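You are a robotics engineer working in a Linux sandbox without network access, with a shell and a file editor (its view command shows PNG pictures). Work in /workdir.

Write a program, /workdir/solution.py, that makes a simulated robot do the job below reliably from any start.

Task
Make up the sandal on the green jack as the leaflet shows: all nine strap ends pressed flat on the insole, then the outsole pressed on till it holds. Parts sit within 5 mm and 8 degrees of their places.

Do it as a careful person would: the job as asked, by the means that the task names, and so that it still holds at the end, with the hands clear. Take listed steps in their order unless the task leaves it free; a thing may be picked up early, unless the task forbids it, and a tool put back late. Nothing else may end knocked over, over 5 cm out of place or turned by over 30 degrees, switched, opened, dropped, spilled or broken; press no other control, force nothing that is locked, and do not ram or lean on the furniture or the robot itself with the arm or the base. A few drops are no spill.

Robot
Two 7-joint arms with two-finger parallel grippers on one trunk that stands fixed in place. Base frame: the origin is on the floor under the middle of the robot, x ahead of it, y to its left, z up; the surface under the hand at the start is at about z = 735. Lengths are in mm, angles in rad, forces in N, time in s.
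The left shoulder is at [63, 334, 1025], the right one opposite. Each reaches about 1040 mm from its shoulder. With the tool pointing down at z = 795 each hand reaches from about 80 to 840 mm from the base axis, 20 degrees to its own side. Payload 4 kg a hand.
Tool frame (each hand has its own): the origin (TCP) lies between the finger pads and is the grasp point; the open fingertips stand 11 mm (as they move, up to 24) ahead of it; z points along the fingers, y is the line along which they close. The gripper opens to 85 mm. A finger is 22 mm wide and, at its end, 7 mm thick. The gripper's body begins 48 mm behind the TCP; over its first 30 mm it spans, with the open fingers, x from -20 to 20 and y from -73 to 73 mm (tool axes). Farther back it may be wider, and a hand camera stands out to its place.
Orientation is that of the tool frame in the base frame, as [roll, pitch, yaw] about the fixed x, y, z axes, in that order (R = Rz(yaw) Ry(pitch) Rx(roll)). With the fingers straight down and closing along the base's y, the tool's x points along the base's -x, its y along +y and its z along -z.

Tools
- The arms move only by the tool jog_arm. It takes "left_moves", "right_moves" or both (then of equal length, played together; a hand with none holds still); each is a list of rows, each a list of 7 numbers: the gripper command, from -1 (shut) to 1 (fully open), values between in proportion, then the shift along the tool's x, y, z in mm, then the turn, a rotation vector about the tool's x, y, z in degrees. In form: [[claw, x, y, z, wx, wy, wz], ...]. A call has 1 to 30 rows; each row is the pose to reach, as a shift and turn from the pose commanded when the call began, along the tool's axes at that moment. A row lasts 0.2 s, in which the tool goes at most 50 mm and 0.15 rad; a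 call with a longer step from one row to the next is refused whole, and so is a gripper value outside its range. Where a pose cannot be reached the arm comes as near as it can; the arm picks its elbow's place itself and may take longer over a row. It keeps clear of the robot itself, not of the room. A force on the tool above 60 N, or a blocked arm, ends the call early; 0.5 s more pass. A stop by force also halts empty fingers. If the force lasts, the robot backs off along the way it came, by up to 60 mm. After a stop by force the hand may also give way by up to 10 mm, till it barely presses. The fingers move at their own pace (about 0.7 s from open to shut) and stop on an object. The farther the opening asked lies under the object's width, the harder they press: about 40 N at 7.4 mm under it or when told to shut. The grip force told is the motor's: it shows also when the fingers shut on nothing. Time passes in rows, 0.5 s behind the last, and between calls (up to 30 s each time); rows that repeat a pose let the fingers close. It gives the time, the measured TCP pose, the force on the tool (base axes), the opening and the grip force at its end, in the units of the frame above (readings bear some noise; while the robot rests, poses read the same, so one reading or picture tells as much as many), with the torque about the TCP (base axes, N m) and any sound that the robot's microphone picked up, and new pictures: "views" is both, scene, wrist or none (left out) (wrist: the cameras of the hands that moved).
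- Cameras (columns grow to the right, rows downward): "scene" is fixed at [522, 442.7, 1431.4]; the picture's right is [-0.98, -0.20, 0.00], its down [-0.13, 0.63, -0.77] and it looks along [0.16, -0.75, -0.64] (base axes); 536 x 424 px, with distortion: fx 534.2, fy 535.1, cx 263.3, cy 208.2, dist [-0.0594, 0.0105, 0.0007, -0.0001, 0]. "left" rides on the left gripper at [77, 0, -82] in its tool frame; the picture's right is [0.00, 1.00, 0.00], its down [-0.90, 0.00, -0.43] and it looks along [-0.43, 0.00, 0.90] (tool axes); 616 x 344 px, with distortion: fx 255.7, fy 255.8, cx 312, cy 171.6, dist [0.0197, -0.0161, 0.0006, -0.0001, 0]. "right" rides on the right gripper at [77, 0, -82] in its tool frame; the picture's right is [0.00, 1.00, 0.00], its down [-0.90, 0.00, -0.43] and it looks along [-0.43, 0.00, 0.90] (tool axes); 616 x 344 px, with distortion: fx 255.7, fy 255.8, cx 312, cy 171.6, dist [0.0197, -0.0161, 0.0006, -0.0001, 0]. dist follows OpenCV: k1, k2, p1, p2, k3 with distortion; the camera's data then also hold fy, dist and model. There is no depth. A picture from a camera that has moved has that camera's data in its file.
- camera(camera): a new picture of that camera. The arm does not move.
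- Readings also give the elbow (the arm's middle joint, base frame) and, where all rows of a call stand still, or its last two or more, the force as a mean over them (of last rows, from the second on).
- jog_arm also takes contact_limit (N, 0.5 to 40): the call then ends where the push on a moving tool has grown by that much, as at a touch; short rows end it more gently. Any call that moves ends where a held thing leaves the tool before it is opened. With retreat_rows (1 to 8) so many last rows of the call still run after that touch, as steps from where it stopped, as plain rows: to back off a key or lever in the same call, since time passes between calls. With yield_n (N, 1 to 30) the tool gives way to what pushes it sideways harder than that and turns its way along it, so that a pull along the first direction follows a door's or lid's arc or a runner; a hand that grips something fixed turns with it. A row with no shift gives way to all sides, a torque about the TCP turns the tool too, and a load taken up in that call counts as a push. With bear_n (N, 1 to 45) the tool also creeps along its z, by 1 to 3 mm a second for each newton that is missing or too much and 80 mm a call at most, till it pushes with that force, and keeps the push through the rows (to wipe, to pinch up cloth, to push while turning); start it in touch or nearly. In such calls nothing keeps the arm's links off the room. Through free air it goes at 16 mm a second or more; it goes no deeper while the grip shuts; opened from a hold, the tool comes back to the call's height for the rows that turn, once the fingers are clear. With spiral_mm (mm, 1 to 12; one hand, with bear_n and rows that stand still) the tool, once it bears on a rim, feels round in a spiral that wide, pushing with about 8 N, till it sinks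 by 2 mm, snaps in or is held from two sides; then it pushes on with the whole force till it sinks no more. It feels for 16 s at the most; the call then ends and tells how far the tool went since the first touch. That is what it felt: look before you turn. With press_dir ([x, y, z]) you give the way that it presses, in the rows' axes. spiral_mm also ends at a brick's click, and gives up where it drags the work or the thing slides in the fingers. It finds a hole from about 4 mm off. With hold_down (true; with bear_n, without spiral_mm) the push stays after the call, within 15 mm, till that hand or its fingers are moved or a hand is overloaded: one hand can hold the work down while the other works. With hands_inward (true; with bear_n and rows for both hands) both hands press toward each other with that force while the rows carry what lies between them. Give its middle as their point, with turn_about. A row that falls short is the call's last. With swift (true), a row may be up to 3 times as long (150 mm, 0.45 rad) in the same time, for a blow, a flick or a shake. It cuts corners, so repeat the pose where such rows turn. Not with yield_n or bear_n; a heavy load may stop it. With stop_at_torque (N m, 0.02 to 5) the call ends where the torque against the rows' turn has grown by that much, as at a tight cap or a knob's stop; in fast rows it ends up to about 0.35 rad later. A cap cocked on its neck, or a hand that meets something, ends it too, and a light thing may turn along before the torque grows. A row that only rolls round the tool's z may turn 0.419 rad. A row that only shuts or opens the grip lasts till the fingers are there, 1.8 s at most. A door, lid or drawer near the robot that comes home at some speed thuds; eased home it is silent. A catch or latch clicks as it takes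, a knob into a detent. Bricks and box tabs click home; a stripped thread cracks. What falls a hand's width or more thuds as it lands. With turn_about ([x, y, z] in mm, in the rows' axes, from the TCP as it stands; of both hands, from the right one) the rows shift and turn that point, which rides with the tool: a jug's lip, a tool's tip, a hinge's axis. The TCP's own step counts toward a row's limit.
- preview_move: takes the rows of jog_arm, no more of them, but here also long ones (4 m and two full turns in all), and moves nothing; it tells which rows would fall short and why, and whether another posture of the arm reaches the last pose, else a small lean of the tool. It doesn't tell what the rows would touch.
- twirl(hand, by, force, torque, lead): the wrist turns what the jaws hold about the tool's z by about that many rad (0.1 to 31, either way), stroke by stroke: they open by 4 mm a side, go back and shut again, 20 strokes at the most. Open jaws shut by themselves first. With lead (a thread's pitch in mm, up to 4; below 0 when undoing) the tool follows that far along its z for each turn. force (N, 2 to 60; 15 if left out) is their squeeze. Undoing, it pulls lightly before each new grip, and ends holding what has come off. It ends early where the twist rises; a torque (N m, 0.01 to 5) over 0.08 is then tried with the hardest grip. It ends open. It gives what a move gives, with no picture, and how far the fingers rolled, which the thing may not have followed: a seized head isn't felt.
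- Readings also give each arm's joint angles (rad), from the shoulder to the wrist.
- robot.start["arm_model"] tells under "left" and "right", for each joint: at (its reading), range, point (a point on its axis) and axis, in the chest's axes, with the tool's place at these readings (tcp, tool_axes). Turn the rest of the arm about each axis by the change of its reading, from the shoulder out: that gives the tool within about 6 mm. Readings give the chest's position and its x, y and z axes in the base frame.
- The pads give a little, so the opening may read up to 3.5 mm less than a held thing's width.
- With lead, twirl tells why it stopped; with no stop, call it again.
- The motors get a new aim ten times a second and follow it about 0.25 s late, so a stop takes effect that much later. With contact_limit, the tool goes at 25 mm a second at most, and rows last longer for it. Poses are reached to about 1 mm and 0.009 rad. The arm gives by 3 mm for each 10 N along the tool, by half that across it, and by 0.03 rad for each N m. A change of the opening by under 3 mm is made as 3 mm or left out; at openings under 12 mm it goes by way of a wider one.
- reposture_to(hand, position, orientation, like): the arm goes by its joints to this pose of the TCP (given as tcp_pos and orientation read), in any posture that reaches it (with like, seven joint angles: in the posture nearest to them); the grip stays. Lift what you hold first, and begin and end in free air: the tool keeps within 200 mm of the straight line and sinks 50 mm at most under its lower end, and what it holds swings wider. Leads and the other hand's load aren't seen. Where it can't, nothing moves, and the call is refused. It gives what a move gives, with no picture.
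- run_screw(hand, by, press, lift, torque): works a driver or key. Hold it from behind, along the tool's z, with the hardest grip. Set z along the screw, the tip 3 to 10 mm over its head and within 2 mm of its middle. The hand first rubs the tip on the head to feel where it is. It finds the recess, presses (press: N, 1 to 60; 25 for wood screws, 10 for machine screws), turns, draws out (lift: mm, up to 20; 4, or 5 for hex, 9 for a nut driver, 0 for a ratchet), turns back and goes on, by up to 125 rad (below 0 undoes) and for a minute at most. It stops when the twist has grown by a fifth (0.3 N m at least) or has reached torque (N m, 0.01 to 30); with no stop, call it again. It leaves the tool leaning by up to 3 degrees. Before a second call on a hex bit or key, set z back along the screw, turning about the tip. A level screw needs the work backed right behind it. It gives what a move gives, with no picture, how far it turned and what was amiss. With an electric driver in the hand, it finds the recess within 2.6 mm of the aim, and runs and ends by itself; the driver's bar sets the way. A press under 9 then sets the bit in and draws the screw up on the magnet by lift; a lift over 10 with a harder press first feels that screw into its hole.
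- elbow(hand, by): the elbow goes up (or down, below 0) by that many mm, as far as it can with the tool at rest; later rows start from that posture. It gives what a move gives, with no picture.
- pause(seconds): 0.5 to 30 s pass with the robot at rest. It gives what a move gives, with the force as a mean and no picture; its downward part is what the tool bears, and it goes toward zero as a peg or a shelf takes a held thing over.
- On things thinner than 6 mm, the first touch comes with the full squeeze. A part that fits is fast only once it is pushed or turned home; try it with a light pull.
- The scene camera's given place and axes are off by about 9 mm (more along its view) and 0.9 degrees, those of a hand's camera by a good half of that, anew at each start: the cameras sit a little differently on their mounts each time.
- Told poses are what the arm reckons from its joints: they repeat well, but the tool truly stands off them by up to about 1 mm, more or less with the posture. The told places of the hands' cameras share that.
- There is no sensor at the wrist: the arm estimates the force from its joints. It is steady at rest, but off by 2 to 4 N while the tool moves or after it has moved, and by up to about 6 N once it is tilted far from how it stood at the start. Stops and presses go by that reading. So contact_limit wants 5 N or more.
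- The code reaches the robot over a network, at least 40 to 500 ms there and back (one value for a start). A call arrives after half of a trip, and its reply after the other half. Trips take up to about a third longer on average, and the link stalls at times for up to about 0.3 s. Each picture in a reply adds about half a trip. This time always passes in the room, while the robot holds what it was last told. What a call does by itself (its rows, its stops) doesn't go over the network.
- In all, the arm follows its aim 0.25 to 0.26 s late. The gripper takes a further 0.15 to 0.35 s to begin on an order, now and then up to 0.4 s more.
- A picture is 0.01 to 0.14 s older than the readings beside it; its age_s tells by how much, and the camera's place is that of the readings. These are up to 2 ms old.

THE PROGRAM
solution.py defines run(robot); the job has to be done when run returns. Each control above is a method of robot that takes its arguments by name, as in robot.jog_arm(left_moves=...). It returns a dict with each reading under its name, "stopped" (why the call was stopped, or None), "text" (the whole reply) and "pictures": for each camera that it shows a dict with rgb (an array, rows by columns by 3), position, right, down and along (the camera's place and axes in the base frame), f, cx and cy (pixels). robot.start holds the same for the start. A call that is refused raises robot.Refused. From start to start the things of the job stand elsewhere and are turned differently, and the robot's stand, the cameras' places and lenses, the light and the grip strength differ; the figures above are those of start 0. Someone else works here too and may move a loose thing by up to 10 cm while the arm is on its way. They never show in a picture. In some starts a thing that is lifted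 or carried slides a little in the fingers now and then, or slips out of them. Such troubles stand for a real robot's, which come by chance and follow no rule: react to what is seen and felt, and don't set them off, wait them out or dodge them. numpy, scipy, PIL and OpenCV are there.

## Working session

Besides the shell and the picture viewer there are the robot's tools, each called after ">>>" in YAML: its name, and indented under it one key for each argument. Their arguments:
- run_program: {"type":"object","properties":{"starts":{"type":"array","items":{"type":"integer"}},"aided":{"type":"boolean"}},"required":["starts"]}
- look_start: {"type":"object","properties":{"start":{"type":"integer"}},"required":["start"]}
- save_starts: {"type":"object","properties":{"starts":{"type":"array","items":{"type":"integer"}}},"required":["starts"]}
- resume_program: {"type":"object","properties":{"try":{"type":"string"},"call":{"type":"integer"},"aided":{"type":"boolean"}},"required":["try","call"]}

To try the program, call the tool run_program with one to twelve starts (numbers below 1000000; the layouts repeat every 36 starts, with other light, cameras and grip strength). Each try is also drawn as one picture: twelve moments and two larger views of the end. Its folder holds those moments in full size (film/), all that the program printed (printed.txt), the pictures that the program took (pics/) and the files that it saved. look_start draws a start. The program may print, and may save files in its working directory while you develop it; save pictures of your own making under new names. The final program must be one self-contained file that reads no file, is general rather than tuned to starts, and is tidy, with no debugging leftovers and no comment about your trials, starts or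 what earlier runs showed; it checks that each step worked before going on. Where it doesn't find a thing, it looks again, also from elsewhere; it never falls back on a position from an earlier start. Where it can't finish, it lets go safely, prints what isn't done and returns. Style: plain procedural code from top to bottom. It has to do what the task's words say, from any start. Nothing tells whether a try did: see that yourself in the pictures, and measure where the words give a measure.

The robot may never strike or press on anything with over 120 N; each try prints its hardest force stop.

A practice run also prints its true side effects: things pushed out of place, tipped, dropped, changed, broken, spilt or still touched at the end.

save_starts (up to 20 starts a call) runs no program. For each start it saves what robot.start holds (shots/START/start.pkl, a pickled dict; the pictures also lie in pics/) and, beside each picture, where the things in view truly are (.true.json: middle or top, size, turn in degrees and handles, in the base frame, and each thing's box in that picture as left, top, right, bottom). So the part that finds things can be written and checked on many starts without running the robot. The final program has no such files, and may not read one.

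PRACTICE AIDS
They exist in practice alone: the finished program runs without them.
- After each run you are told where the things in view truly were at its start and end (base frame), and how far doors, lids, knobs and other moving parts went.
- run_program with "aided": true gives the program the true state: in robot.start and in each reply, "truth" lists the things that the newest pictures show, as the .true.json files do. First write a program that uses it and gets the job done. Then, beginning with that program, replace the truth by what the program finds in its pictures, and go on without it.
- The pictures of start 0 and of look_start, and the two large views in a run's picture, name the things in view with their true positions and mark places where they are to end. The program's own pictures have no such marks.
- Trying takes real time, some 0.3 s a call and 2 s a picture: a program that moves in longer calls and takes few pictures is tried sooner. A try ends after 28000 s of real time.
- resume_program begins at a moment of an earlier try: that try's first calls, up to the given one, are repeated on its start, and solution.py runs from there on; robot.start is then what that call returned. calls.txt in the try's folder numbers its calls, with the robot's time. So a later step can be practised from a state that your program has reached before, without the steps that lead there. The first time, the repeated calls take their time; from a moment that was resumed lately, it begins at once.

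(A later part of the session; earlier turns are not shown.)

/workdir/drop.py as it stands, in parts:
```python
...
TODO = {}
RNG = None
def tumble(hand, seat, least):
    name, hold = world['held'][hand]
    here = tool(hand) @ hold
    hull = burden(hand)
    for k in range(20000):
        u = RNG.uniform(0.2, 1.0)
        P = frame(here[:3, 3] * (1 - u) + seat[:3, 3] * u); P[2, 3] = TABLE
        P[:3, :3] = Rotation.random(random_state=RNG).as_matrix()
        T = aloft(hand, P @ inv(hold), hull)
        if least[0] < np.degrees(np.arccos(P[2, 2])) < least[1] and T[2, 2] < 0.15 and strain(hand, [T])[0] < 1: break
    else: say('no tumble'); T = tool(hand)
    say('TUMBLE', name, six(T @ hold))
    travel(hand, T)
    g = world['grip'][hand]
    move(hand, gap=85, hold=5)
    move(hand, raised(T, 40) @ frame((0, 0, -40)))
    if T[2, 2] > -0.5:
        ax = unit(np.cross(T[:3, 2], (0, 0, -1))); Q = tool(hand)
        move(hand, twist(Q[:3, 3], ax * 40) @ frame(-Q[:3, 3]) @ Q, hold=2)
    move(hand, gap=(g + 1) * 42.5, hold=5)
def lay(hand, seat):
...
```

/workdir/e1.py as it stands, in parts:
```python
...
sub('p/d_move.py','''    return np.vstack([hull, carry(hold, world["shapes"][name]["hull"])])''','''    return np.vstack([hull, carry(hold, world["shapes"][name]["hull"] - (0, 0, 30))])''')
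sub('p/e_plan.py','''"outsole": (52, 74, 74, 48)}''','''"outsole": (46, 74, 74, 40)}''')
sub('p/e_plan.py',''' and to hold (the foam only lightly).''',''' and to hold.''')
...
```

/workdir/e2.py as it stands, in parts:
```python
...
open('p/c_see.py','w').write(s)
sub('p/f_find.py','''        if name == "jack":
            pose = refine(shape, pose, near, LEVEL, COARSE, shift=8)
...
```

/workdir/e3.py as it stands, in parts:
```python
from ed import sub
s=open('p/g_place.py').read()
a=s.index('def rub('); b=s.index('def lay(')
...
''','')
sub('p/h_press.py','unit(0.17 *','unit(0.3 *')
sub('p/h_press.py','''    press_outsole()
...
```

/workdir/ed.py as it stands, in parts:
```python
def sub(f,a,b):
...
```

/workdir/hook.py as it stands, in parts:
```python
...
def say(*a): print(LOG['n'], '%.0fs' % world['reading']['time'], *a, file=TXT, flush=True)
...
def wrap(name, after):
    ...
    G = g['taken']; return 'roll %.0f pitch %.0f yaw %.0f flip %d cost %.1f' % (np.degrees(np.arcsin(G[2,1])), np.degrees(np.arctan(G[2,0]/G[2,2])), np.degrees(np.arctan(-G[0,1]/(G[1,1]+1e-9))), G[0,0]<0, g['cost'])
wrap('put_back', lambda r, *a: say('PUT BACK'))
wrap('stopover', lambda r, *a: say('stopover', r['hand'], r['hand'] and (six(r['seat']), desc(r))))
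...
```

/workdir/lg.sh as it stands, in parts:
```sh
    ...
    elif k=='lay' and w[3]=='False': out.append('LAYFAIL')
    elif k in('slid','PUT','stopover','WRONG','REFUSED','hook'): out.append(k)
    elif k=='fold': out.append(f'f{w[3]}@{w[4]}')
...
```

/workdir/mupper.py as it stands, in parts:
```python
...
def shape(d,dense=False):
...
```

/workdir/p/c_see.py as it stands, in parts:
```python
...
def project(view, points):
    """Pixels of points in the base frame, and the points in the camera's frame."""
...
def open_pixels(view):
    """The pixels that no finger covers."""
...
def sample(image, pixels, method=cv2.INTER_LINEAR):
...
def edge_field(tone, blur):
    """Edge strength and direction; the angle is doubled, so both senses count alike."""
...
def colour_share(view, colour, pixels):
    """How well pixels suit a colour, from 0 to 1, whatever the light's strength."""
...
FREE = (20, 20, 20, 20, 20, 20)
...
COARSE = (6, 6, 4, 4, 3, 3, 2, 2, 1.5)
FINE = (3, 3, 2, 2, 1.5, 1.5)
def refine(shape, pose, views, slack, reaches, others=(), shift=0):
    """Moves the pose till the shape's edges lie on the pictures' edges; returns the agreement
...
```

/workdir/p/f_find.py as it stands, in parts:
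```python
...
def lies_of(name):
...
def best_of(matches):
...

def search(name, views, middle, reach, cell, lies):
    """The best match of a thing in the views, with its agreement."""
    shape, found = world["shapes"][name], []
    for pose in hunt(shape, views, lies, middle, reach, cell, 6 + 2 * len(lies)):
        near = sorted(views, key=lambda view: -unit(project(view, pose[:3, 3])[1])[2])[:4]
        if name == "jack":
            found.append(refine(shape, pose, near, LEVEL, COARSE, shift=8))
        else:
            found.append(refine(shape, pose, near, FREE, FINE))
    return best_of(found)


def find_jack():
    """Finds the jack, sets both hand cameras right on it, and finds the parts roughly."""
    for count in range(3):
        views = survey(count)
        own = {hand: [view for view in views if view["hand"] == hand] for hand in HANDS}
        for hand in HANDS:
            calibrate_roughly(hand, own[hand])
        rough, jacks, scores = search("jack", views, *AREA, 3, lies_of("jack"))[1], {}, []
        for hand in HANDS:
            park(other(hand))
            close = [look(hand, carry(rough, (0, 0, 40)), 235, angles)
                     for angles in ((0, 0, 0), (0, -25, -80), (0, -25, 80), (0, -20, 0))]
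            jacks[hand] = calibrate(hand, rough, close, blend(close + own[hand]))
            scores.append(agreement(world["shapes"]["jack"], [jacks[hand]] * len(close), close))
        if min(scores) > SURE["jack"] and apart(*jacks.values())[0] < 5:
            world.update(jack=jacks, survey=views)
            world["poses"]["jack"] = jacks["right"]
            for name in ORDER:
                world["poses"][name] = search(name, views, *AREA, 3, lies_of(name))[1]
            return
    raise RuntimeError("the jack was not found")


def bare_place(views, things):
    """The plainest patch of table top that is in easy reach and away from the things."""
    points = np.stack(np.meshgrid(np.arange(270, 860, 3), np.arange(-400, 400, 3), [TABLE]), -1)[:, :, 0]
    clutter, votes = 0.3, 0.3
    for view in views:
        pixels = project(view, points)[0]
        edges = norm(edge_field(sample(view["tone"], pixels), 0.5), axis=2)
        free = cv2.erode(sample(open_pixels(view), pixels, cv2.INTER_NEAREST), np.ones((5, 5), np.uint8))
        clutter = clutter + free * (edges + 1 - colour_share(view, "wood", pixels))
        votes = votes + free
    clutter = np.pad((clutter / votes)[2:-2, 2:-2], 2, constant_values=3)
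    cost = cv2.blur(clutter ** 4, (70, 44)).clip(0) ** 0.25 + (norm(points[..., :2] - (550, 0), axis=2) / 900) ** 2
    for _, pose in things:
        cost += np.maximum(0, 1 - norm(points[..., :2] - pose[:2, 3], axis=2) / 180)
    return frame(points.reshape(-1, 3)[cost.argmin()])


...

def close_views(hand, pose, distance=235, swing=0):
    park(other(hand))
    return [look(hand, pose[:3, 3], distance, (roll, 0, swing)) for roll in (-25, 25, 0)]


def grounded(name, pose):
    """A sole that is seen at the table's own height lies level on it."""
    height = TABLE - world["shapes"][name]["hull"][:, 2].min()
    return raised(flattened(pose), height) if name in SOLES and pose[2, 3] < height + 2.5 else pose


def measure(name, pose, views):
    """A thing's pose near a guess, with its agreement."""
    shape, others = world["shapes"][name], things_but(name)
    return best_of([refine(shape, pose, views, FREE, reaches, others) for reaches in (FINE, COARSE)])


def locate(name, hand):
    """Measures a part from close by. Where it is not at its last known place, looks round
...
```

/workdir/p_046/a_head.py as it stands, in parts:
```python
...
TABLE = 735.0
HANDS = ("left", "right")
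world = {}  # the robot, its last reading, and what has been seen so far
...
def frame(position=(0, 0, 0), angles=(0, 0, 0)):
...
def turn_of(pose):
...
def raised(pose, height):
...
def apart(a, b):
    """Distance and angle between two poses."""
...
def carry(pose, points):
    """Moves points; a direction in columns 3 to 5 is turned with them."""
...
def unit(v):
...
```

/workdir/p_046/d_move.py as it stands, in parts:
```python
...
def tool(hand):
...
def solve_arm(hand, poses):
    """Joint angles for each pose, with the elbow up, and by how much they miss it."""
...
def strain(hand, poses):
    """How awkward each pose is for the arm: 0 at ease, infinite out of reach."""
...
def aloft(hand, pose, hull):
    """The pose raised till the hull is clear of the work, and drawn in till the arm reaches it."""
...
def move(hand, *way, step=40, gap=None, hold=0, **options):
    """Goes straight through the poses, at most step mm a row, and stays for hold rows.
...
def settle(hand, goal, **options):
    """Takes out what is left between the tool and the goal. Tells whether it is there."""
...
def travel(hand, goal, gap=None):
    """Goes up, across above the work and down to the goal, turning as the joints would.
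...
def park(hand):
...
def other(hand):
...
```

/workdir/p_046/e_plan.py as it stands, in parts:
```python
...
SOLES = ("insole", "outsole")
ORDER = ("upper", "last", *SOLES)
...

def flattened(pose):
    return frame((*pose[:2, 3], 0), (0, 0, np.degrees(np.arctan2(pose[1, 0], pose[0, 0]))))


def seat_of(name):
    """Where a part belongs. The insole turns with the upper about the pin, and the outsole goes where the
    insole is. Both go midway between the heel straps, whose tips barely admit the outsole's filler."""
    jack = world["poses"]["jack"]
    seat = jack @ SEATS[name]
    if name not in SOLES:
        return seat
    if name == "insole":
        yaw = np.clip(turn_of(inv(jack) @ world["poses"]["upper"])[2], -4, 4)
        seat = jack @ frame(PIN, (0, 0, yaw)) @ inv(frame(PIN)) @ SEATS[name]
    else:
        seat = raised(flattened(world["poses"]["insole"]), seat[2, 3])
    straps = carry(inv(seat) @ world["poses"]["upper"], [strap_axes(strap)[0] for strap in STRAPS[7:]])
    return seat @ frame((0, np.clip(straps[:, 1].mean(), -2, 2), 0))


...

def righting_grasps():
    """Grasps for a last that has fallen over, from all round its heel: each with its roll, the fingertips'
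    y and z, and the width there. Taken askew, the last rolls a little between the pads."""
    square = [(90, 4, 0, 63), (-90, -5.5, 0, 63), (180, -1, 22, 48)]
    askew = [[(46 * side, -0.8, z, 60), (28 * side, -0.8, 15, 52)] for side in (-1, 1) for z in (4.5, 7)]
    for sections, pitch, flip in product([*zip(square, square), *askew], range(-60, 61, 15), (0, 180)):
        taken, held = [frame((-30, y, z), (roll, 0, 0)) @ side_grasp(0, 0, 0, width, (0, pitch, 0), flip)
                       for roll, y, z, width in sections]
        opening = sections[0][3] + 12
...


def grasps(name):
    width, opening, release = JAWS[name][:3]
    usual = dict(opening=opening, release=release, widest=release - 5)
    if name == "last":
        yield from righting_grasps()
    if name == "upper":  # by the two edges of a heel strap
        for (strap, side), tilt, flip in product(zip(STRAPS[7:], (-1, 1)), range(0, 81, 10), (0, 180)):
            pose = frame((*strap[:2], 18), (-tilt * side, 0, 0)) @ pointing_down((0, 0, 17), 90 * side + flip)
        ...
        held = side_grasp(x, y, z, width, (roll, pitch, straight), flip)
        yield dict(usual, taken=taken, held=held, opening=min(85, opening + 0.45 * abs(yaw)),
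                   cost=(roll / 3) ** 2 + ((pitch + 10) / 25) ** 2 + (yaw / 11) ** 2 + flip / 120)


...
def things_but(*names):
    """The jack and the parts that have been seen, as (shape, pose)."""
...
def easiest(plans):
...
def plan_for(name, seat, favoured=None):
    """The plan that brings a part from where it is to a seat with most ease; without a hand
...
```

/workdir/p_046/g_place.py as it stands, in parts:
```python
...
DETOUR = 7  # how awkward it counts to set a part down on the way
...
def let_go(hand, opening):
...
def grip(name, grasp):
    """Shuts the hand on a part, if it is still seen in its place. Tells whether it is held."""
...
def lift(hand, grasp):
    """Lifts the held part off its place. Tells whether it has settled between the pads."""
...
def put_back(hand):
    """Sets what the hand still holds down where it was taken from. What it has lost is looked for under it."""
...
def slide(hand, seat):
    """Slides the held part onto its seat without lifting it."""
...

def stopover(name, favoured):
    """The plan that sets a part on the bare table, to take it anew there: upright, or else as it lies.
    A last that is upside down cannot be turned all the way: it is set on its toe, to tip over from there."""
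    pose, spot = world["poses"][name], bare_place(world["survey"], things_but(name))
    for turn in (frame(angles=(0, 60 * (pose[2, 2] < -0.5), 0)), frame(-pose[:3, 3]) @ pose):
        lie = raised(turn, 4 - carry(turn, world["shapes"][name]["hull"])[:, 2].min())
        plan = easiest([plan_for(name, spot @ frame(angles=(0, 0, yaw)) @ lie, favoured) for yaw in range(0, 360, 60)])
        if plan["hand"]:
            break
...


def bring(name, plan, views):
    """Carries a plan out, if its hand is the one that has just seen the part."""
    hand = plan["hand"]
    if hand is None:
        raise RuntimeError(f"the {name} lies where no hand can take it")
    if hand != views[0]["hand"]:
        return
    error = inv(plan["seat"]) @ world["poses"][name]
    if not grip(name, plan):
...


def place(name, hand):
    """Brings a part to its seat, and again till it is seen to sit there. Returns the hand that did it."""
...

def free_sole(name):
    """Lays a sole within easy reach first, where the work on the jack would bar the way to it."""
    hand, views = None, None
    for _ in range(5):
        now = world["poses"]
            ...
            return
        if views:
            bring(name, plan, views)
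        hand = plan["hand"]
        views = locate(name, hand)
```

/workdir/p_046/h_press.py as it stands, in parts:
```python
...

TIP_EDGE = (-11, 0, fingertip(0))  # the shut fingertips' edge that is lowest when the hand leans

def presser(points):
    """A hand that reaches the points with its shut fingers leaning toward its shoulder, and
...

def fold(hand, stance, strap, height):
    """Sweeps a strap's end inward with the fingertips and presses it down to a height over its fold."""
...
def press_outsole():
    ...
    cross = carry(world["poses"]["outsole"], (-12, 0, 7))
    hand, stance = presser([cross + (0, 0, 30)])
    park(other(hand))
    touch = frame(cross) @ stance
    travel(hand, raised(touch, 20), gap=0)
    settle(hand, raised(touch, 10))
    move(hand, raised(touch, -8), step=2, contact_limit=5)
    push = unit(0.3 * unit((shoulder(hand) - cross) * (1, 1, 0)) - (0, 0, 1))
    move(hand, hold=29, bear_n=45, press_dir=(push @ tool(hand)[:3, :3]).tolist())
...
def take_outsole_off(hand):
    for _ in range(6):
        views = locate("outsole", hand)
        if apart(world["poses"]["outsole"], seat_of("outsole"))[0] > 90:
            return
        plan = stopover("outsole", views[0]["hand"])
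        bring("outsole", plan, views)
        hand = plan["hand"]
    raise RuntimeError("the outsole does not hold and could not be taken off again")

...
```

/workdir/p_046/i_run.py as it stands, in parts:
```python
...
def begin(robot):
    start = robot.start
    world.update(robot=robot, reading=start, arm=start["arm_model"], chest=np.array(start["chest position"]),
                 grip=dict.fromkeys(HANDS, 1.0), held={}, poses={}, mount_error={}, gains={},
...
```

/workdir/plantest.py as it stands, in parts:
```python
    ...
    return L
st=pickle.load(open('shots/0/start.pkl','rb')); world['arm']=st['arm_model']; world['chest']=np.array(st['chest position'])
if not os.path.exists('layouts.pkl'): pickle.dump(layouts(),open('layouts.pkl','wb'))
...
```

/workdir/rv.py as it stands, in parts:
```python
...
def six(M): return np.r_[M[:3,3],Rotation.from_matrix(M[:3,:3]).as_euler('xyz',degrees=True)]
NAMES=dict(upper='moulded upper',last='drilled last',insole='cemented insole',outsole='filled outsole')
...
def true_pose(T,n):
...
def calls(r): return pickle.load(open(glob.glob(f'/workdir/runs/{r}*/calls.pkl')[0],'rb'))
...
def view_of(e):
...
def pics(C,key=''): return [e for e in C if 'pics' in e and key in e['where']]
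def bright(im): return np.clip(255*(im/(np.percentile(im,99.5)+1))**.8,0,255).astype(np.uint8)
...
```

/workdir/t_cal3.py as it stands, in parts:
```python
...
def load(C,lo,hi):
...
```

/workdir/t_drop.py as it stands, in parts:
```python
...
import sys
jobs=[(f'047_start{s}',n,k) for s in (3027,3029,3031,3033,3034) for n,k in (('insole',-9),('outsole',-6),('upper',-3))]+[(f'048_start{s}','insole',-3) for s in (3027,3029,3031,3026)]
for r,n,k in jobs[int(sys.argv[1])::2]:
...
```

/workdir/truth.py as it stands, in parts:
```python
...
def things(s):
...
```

```bash
cd /workdir && python - <<'E'
from ed import sub
sub('p/f_find.py','''def search(name, views''','''def doubted(name, match):
    """Other soles on the table look much like these from below, so such a match counts for less."""
    score, pose = match
    return score ** 2 if name in SOLES and upside_down(pose) else score, pose


def search(name, views''')
sub('p/f_find.py','''found.append(refine(shape, pose, near, FREE, FINE))''','''found.append(doubted(name, refine(shape, pose, near, FREE, FINE)))''')
sub('p/f_find.py','''    return best_of([refine(shape, pose, views, FREE, reaches, others) for reaches in (FINE, COARSE)])''',
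'''    return best_of([doubted(name, refine(shape, pose, views, FREE, reaches, others)) for reaches in (FINE, COARSE)])''')
sub('p/e_plan.py','''def seat_of(name):''','''def upside_down(pose):
    return pose[2, 2] < -0.5


def seat_of(name):''')
sub('p/f_find.py','''    return raised(flattened(pose), height) if name in SOLES and pose[2, 3] < height + 2.5 else pose''',
'''    level = raised(flattened(pose), height) @ frame(angles=(180 * upside_down(pose), 0, 0))
    return level if name in SOLES and pose[2, 3] < height + 2.5 else pose''')
E
cat > t.py <<'E'
from rv import *
for n in SOLES: print(n, world['shapes'][n]['hull'][:,2].min(), world['shapes'][n]['hull'][:,2].max())
ims=[]
for r in ('047_start3027','047_start3029','047_start3031','047_start3033','047_start3034','048_start3026'):
    C=calls(r); views=[view_of(e) for e in pics(C,'survey')[:12]]; view_of(pics(C,'close_views')[0])
    points = np.stack(np.meshgrid(np.arange(150, 860, 3), np.arange(-500, 500, 3), [TABLE]), -1)[:, :, 0]
    clutter, votes, col = 0.3, 0.3, 0
    for view in views:
        pixels = project(view, points)[0]
        edges = norm(edge_field(sample(view["tone"], pixels), 0.5), axis=2)
        free = cv2.erode(sample(open_pixels(view), pixels, cv2.INTER_NEAREST), np.ones((5, 5), np.uint8))
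        clutter = clutter + free * (edges + 1 - colour_share(view, "wood", pixels))
        votes = votes + free; col=col+free[...,None]*sample(view['tone'],pixels)
    a=bright(((col/votes[...,None])[:,:,::-1]/12)**2); b=np.dstack([np.clip(clutter/votes*200,0,255).astype(np.uint8)]*3)
    a=a.copy(); cv2.rectangle(a,(40,33),(236,300),(0,0,255))
    ims.append(np.vstack([a,b]))
cv2.imwrite('v/a.png',np.hstack(ims))
E
python t.py
```

```text
insole -2.0 2.0
outsole -7.125 6.875
```

View /workdir/v/a.png

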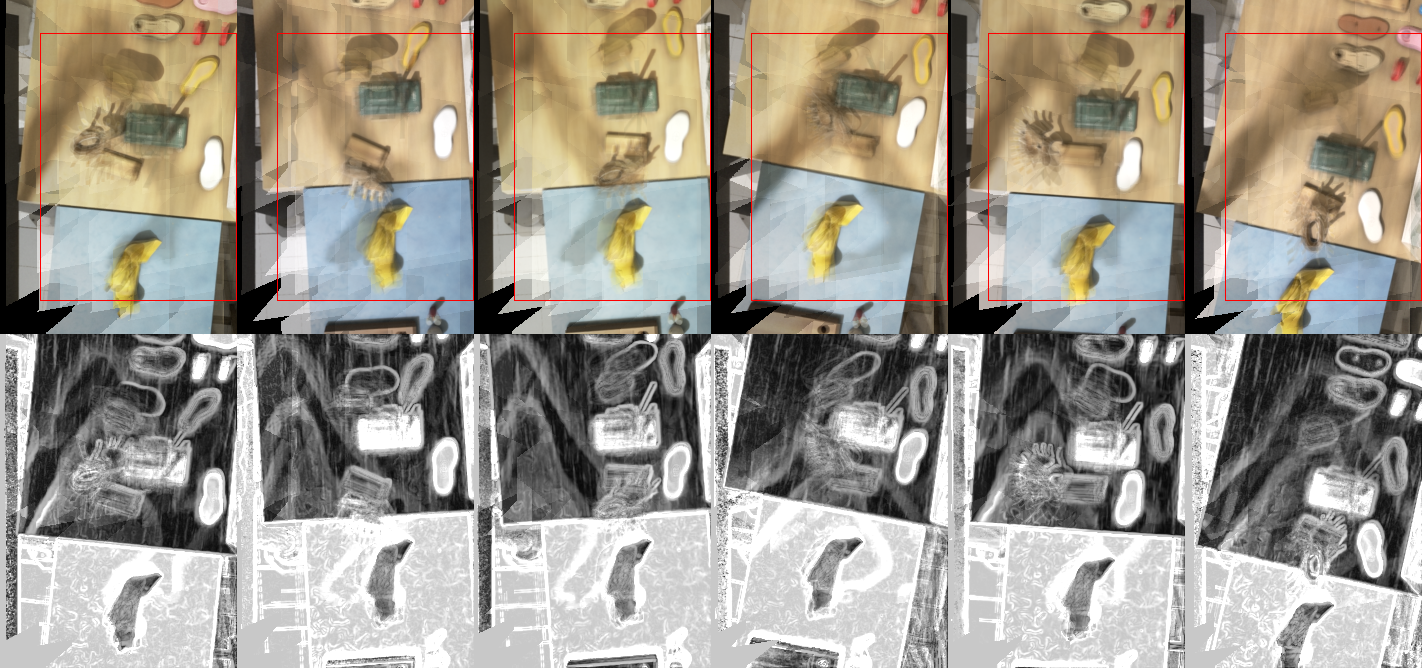

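```bash
cd /workdir && python - <<'E'
from ed import sub
sub('p/f_find.py','''def bare_place(views, things):
    """The plainest patch of table top that is in easy reach and away from the things."""''','''def bare_place(views, things, size):
    """The plainest patch of table top of a size (x, y) that is in easy reach and away from the things."""''')
sub('p/f_find.py','''    cost = cv2.blur(clutter ** 4, (70, 44)).clip(0) ** 0.25 + (norm(points[..., :2] - (550, 0), axis=2) / 900) ** 2
''','''    cost = cv2.blur(clutter ** 4, (size[0] // 3, size[1] // 3)).clip(0) ** 0.25
    cost += (norm(points[..., :2] - (550, 0), axis=2) / 900) ** 2
''')
sub('p/e_plan.py','''def righting_grasps():
    """Grasps for a last that has fallen over, from all round its heel: each with its roll, the fingertips'
    y and z, and the width there. Taken askew, the last rolls a little between the pads."""
    square = [(90, 4, 0, 63), (-90, -5.5, 0, 63), (180, -1, 22, 48)]
    askew = [[(46 * side, -0.8, z, 60), (28 * side, -0.8, 15, 52)] for side in (-1, 1) for z in (4.5, 7)]
    for sections, pitch, flip in product([*zip(square, square), *askew], range(-60, 61, 15), (0, 180)):
''','''def righting_grasps(name):
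    """Grasps round the heel of a last or an upper that has fallen over: each with its roll, the fingertips'
    y and z, and the width there. Taken askew, the last rolls a little between the pads."""
    square, askew = [(180, 1.3, 2, 55)], []
    if name == "last":
        square = [(90, 4, 0, 63), (-90, -5.5, 0, 63), (180, -1, 22, 48)]
        askew = [[(46 * side, -0.8, z, 60), (28 * side, -0.8, 15, 52)] for side in (-1, 1) for z in (4.5, 7)]
    for sections, pitch, flip in product([*zip(square, square), *askew], range(-60, 61, 15), (0, 180)):
''')
sub('p/e_plan.py','''    if name == "last":
        yield from righting_grasps()''','''    if name not in SOLES:
        yield from righting_grasps(name)''')
sub('p/e_plan.py','''range(0, 81, 10), (0, 180)):''','''range(0, 131, 10), (0, 180)):''')
sub('p/e_plan.py','''        yield dict(usual, taken=taken, held=held, opening=min(85, opening + 0.45 * abs(yaw)),
                   cost=(roll / 3) ** 2 + ((pitch + 10) / 25) ** 2 + (yaw / 11) ** 2 + flip / 120)
''','''        for face in [frame(), frame((0, -2, 0), (180, 0, 0))][:1 + (name in SOLES)]:
            yield dict(usual, taken=face @ taken, held=face @ held, opening=min(85, opening + 0.45 * abs(yaw)),
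                       cost=(roll / 3) ** 2 + ((pitch + 10) / 25) ** 2 + (yaw / 11) ** 2 + flip / 120)
''')
sub('p/e_plan.py','''    for hand in HANDS:
        totals = costs + strain(hand, stations).max(1) - 2 * (hand == favoured)
        options += [(cost, hand, k) for k, cost in enumerate(totals)]
''','''    downward = np.flatnonzero(stations[:, :, 2, 2].max(1) < -0.1)
    for hand in HANDS:
        totals = costs[downward] + strain(hand, stations[downward]).max(1) - 2 * (hand == favoured)
        options += [(cost, hand, k) for k, cost in zip(downward, totals)]
''')
sub('p/g_place.py','''    A last that is upside down cannot be turned all the way: it is set on its toe, to tip over from there."""
    pose, spot = world["poses"][name], bare_place(world["survey"], things_but(name))
    for turn in (frame(angles=(0, 60 * (pose[2, 2] < -0.5), 0)), frame(-pose[:3, 3]) @ pose):
        lie = raised(turn, 4 - carry(turn, world["shapes"][name]["hull"])[:, 2].min())
        plan = easiest([plan_for(name, spot @ frame(angles=(0, 0, yaw)) @ lie, favoured) for yaw in range(0, 360, 60)])
''','''    One that is upside down is first laid where a low hand has room behind its heel. As that hand
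    cannot turn it all the way, it then sets it on its toe, to tip over from there."""
    pose = world["poses"][name]
    turns, yaws = [frame(), inv(flattened(pose)) @ pose], range(0, 360, 60)
    spot = bare_place(world["survey"], things_but(name), (132, 360) if upside_down(pose) else (210, 132))
    if upside_down(pose):
        turns[0], yaws = frame(angles=(0, 60, 0)), (-90, -70, 70, 90)
        if norm(pose[:2, 3] - spot[:2, 3]) > 50:
            turns.reverse()
    for turn in turns:
        lie = raised(turn, 4 - carry(turn, world["shapes"][name]["hull"])[:, 2].min())
        plan = easiest([plan_for(name, spot @ frame(angles=(0, 0, yaw)) @ lie, favoured) for yaw in yaws])
''')
E
cat > t_flip.py <<'E'
from rv import *
import sys
world.update(arm=pickle.load(open('shots/0/start.pkl','rb'))['arm_model'],chest=np.array([0,0,1024.8]),grasps={n:list(grasps(n)) for n in ORDER},failed={n:[] for n in ORDER})
print(world['arm']['left']['range'])
def desc(g):
    if not g['hand']: return 'NONE'
    G = g['taken']; return g['hand']+' dir %s flip %d cost %.1f seat %s j %s' % (np.round(G[:3,2],2).tolist(), G[0,0]<0, g['cost'],six(g['seat']).round().astype(int),solve_arm(g['hand'],[world['poses'][n]@G,g['seat']@g['held']])[0][:,4:].ravel())
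jobs=[(f'047_start{s}',n,k) for n,k in (('insole',-9),('outsole',-6),('upper',-3)) for s in (3027,3029,3031,3033,3034)]+[(f'048_start{s}','insole',-3) for s in (3027,3029,3031,3026)]
for r,n,k in jobs:
    C=calls(r); P=pics(C,'close_views')[k:][:3]; world['survey']=[view_of(e) for e in pics(C,'survey')[:12]]
    V=[view_of(e) for e in P]; T=true_pose(P[-1]['truth'],n); t=P[-1]['truth'][NAMES[n]]
    world['poses']=dict(pics(C,'close_views')[0]['world']['poses'])
    for m in ORDER[:ORDER.index(n)]: world['poses'][m]=seat_of(m)
    world['poses'][n]=grounded(n,measure(n,search(n,V,T[:2,3],(40,40),2,lies_of(n))[1],V)[1])
    print(r,n,six(world['poses'][n]))
    for _ in range(3):
        t0=time.time(); p=plan_for(n,seat_of(n))
        if p['cost']<=DETOUR: print('    direct',desc(p)[:50]); break
        q=stopover(n,None)
        if p['cost']<q['cost']: print('    direct',desc(p)[:50]); break
        print('    stop',desc(q),'%.0fs'%(time.time()-t0))
        if not q['hand'] or not upside_down(q['seat']): break
        world['poses'][n]=grounded(n,raised(q['seat'],-4-20*(n in SOLES)))
E
export OMP_NUM_THREADS=1 OPENBLAS_NUM_THREADS=1; python t_flip.py
```

```text
[[-3.05433, 3.05433], [-2.19911, 2.19911], [-3.05433, 3.05433], [0.03491, 2.53073], [-3.05433, 3.05433], [-2.04204, 2.04204], [-3.05433, 3.05433]]
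047_start3027 insole [ 724.1 -258.8  748.5   -0.4   -0.2  -41.5]
    direct right dir [-0.0, 0.0, -1.0] flip 0 cost 0.7 seat [
047_start3029 insole [ 684.5 -358.8  748.3   -0.4    0.1  -58.8]
    direct right dir [-0.0, 0.0, -1.0] flip 0 cost 0.7 seat [
047_start3031 insole [ 713.9 -407.6  745.3   17.6   -1.9  -94.6]
    stop NONE 49s
047_start3033 insole [ 748.  -323.5  743.5   15.3   -2.2  -81.5]
    stop right dir [-0.12, -0.16, -0.98] flip 0 cost 16.4 seat [ 381 -328  748   15   -2    0] j [-0.1  1.  -1.  -0.2  0.4  0.4] 40s
047_start3034 insole [ 762.4 -210.1  745.    17.4   -1.   -88.7]
    stop NONE 50s
047_start3027 outsole [ 739.6 -111.5  753.  -168.6   -6.1  121. ]
    stop NONE 3s
047_start3029 outsole [ 766.8 -179.5  746.7   13.2   -1.2  146.3]
    stop right dir [-0.5, 0.0, -0.87] flip 0 cost 9.6 seat [ 381 -133  746    0    0    0] j [ 0.4  1.1  2.  -0.2  1.1 -0.3] 4s
047_start3031 outsole [821.4 -83.1 750.8  22.6  -2.4 -97.6]
    stop right dir [-0.18, -0.0, -0.98] flip 0 cost 24.7 seat [ 405 -103  746    0    0    0] j [ 0.   0.7 -1.7 -0.1  0.7 -0.3] 15s
047_start3033 outsole [690.2 -69.5 742.1   0.    0.  -83.4]
    stop right dir [-0.0, 0.0, -1.0] flip 0 cost 7.2 seat [ 381 -328  746    0    0    0] j [-0.   1.2 -1.9  0.   0.2 -0. ] 7s
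047_start3034 outsole [749.9 -16.3 742.1 180.    0.  109.9]
    stop left dir [-0.34, 0.04, 0.94] flip 0 cost 8.9 seat [ 450 -106  746  180    0  -90] j [-0.2  1.  -2.3  0.1  1.4  0.5] 2s
    stop left dir [0.77, 0.0, 0.64] flip 0 cost 9.6 seat [ 450 -106  805    0   60  -90] j [-0.2 -0.   1.7 -0.4  0.  -1. ] 1s
047_start3027 upper [ 448.6 -104.9  766.2  -66.9    2.4  -17. ]
    direct right dir [0.0, 0.64, -0.77] flip 1 cost 3.9 seat 
047_start3029 upper [ 491.    94.3  762.7   65.1    8.6 -148.2]
    direct right dir [0.0, -0.34, -0.94] flip 1 cost 4.6 seat
047_start3031 upper [490.6 -76.8 767.2 -65.6   2.4 -69. ]
    direct right dir [0.0, 0.64, -0.77] flip 1 cost 3.9 seat 
047_start3033 upper [ 504.5 -227.5  803.2 -127.4    8.4  150.9]
    direct right dir [0.0, 0.94, -0.34] flip 1 cost 7.1 seat 
047_start3034 upper [460.5  12.  763.9  65.7  10.  103.9]
    direct left dir [0.0, -0.34, -0.94] flip 1 cost 4.6 seat 
048_start3027 insole [632.9  98.3 737.  180.    0.  -83.3]
    stop left dir [0.17, 0.0, 0.98] flip 0 cost 7.0 seat [ 342 -214  741  180    0  -90] j [-0.2  0.8  1.3 -0.1  0.6  0.7] 4s
    stop left dir [0.64, 0.07, 0.77] flip 1 cost 10.2 seat [ 342 -214  801    0   60  -90] j [-0.1 -0.1 -2.   0.8 -0.9  0.8] 2s
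048_start3029 insole [ 765.  -326.4  737.     0.     0.  -111.6]
    direct right dir [-0.34, 0.0, -0.94] flip 0 cost 4.0 seat
048_start3031 insole [ 486.  -201.6  742.3 -165.9   -1.4  -91.9]
    stop NONE 28s
048_start3026 insole [ 405.7 -183.2  737.   180.     0.   -13.2]
    stop left dir [0.64, 0.07, 0.77] flip 1 cost 10.2 seat [ 435 -214  801    0   60  -90] j [ 0.3  0.   1.7  0.3 -0.2  1.6] 2s
```

```bash
cd /workdir && python - <<'E'
from ed import sub
s=open('p/h_press.py').read()
a=s.index('TIP_EDGE = '); b=s.index('def fold(')
blk=s[a:b]; open('p/h_press.py','w').write(s[:a]+s[b:])
tip,pr=blk.split('\n\n\n',1)
sub('p/e_plan.py','''

def flattened(pose):''',tip+'''


def flattened(pose):''')
open('p/e_plan.py','a').write(pr)
sub('p/h_press.py','''    hand, stance = presser([cross + (0, 0, 30)])
    park(other(hand))
    touch = frame(cross) @ stance
    travel(hand, raised(touch, 20), gap=0)
    settle(hand, raised(touch, 10))
    move(hand, raised(touch, -8), step=2, contact_limit=5)
''','''    hand = touch(cross)
''')
sub('p/g_place.py','''def stopover(name, favoured):''','''def touch(point):
    """Sets the shut fingertips of a hand down on a point. Returns that hand."""
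    hand, stance = presser([point + (0, 0, 30)])
    park(other(hand))
    pose = frame(point) @ stance
    travel(hand, raised(pose, 20), gap=0)
    settle(hand, raised(pose, 10))
    move(hand, raised(pose, -8), step=2, contact_limit=5)
    return hand


def drag(name):
    """Draws a sole under the fingertips off what it leans on, or away from what it lies next to."""
    pose = world["poses"][name]
    offsets = pose[:3, 3] - np.vstack([carry(where, shape["hull"]) for shape, where in things_but(name)])
    away = unit((offsets / norm(offsets, axis=1, keepdims=True) ** 6).sum(0))
    way = unit((away + 10 * pose[:3, 2] * np.sign(pose[2, 2])) * (1, 1, 0))
    hand = touch(pose[:3, 3] + 8 * way + (0, 0, 15))
    press = dict(bear_n=7, press_dir=(-tool(hand)[2, :3]).tolist())
    move(hand, hold=10, **press)
    move(hand, frame(35 * way) @ tool(hand), step=2, **press)
    move(hand, raised(tool(hand), 40), step=10)
    world["poses"][name] = frame(35 * way) @ pose
    world["failed"][name].clear()


def stopover(name, favoured):''')
sub('p/g_place.py','''    """Carries a plan out, if its hand is the one that has just seen the part."""
    hand = plan["hand"]
    if hand is None:''','''    """Carries a plan out, if its hand is the one that has just seen the part.
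    A sole that cannot be gripped where it lies is dragged aside instead."""
    hand, low = plan["hand"], world["poses"][name][2, 3] < TABLE + 90
    if name in SOLES and (hand is None or low and len(world["failed"][name]) > 2):
        drag(name)
        return
    if hand is None:''')
sub('p/g_place.py','''    hand, views = None, None
    for _ in range(5):''','''    hand, views = None, None
    for _ in range(8):''')
E
grep -n 'plan\["hand"\]' p/*.py; tail -22 p/e_plan.py; head -8 p/h_press.py
```

```text
p/g_place.py:206:        if plan["hand"]:
p/g_place.py:214:    hand, low = plan["hand"], world["poses"][name][2, 3] < TABLE + 90
p/g_place.py:249:        hand = plan["hand"]
p/g_place.py:266:        hand = plan["hand"]
p/h_press.py:75:        hand = plan["hand"] or other(hand)
p/h_press.py:76:        if plan["hand"] and grip("outsole", plan):
p/h_press.py:97:        hand = plan["hand"]
            cost += risk(name, seat, held[k], ways[k]["release"])
        best = easiest([best, dict(ways[k], cost=cost, hand=hand, seat=seat)])
    return best


def hand_for(name):
    return plan_for(name, world["poses"]["jack"] @ SEATS[name])["hand"] or HANDS[int(world["poses"][name][1, 3] < -50)]


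def presser(points):
    """A hand that reaches the points with its shut fingers leaning toward its shoulder, and
    its pose when the fingertips' edge is at the origin."""
    options = []
    for hand, lean in product(HANDS, (15, 22, 30, 38)):
        x, y, _ = np.mean(points, 0) - shoulder(hand)
        pose = frame(angles=(0, -lean, np.degrees(np.arctan2(y, x)))) @ pointing_down((0, 0, 0), 180)
        pose = pose @ frame(np.negative(TIP_EDGE))
        cost = strain(hand, [frame(point) @ pose for point in points]).max()
        options.append((cost + lean / 8 + np.hypot(x, y) / 200, hand, pose))
    return min(options, key=lambda option: option[0])[1:]


# ---------------------------------------------------------------------------- pressing

def fold(hand, stance, strap, height):
    """Sweeps a strap's end inward with the fingertips and presses it down to a height over its fold."""
    upper, (hinge, out, across) = world["poses"]["upper"], strap_axes(strap)
    out, across = upper[:3, :3] @ out, upper[:3, :3] @ across
    height -= np.interp(hinge[0], (20, 60), (0, 2))  # the last gives a little toward the toe
    hinge = carry(upper, hinge) - 3 * across * (across @ stance[:3, 0])
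```

```bash
cd /workdir && python - <<'E'
from ed import sub
s=open('p/g_place.py').read()
a=s.index('def bring('); b=s.index('def place(')
s=s[:a]+'''def carry_out(name, plan):
    hand, error = plan["hand"], inv(plan["seat"]) @ world["poses"][name]
    if not grip(name, plan):
        world["failed"][name].append(plan["taken"])
    elif name == "insole" and norm(error[:3, 3]) < 15 and abs(error[2, 3]) < 3 and norm(turn_of(error)[:2]) < 3.5:
        slide(hand, plan["seat"])
        let_go(hand, plan["release"])
    elif lift(hand, plan) and lay(hand, plan["seat"]):
        world["failed"][name].clear()
        let_go(hand, plan["release"])
    else:
        put_back(hand)


def bring(name, plan, hand):
    """Carries a plan out, if it is for the hand that has just seen the part. A sole that cannot be
    gripped where it lies is dragged aside instead. Returns the hand that is to look next."""
    barred = len(world["failed"][name]) > 2 and world["poses"][name][2, 3] < TABLE + 90
    if name in SOLES and (barred or not plan["hand"]):
        drag(name)
    elif not plan["hand"]:
        raise RuntimeError(f"the {name} lies where no hand can take it")
    elif plan["hand"] == hand:
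        carry_out(name, plan)
    return plan["hand"] or hand


'''+s[b:]
open('p/g_place.py','w').write(s)
sub('p/g_place.py','''        bring(name, plan, views)
        hand = plan["hand"]
    raise''','''        hand = bring(name, plan, hand)
    raise''')
sub('p/g_place.py','''    hand, views = None, None
''','''    hand = None
''')
sub('p/g_place.py','''        if views:
            bring(name, plan, views)
        hand = plan["hand"]
        views = locate(name, hand)
''','''        hand = locate(name, bring(name, plan, hand))[0]["hand"]
''')
sub('p/h_press.py','''        views = locate("outsole", hand)
        if apart(world["poses"]["outsole"], seat_of("outsole"))[0] > 90:
            return
        plan = stopover("outsole", views[0]["hand"])
        bring("outsole", plan, views)
        hand = plan["hand"]
''','''        hand = locate("outsole", hand)[0]["hand"]
        if apart(world["poses"]["outsole"], seat_of("outsole"))[0] > 90:
            return
        hand = bring("outsole", stopover("outsole", hand), hand)
''')
sub('hook.py',"wrap('put_back'","wrap('drag', lambda r, *a: say('DRAG'))\nwrap('put_back'")
sub('lg.sh',"('slid',","('slid','DRAG','TUMBLE',")
sub('drop.py','''        u = RNG.uniform(0.2, 1.0)''','''        u = RNG.uniform(0.0, 0.75)''')
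sub('drop.py','''        T = aloft(hand, P @ inv(hold), hull)
''','''        T = aloft(hand, P @ inv(hold), hull)
        if k == 19000: least = (0, 180)
''')
E
cat > x.py <<'E'
TODO.update(upper=(120, 180), insole=(100, 180), outsole=(100, 180))
E
./mk.sh hook.py drop.py x.py
```

```text
1678 solution.py
```

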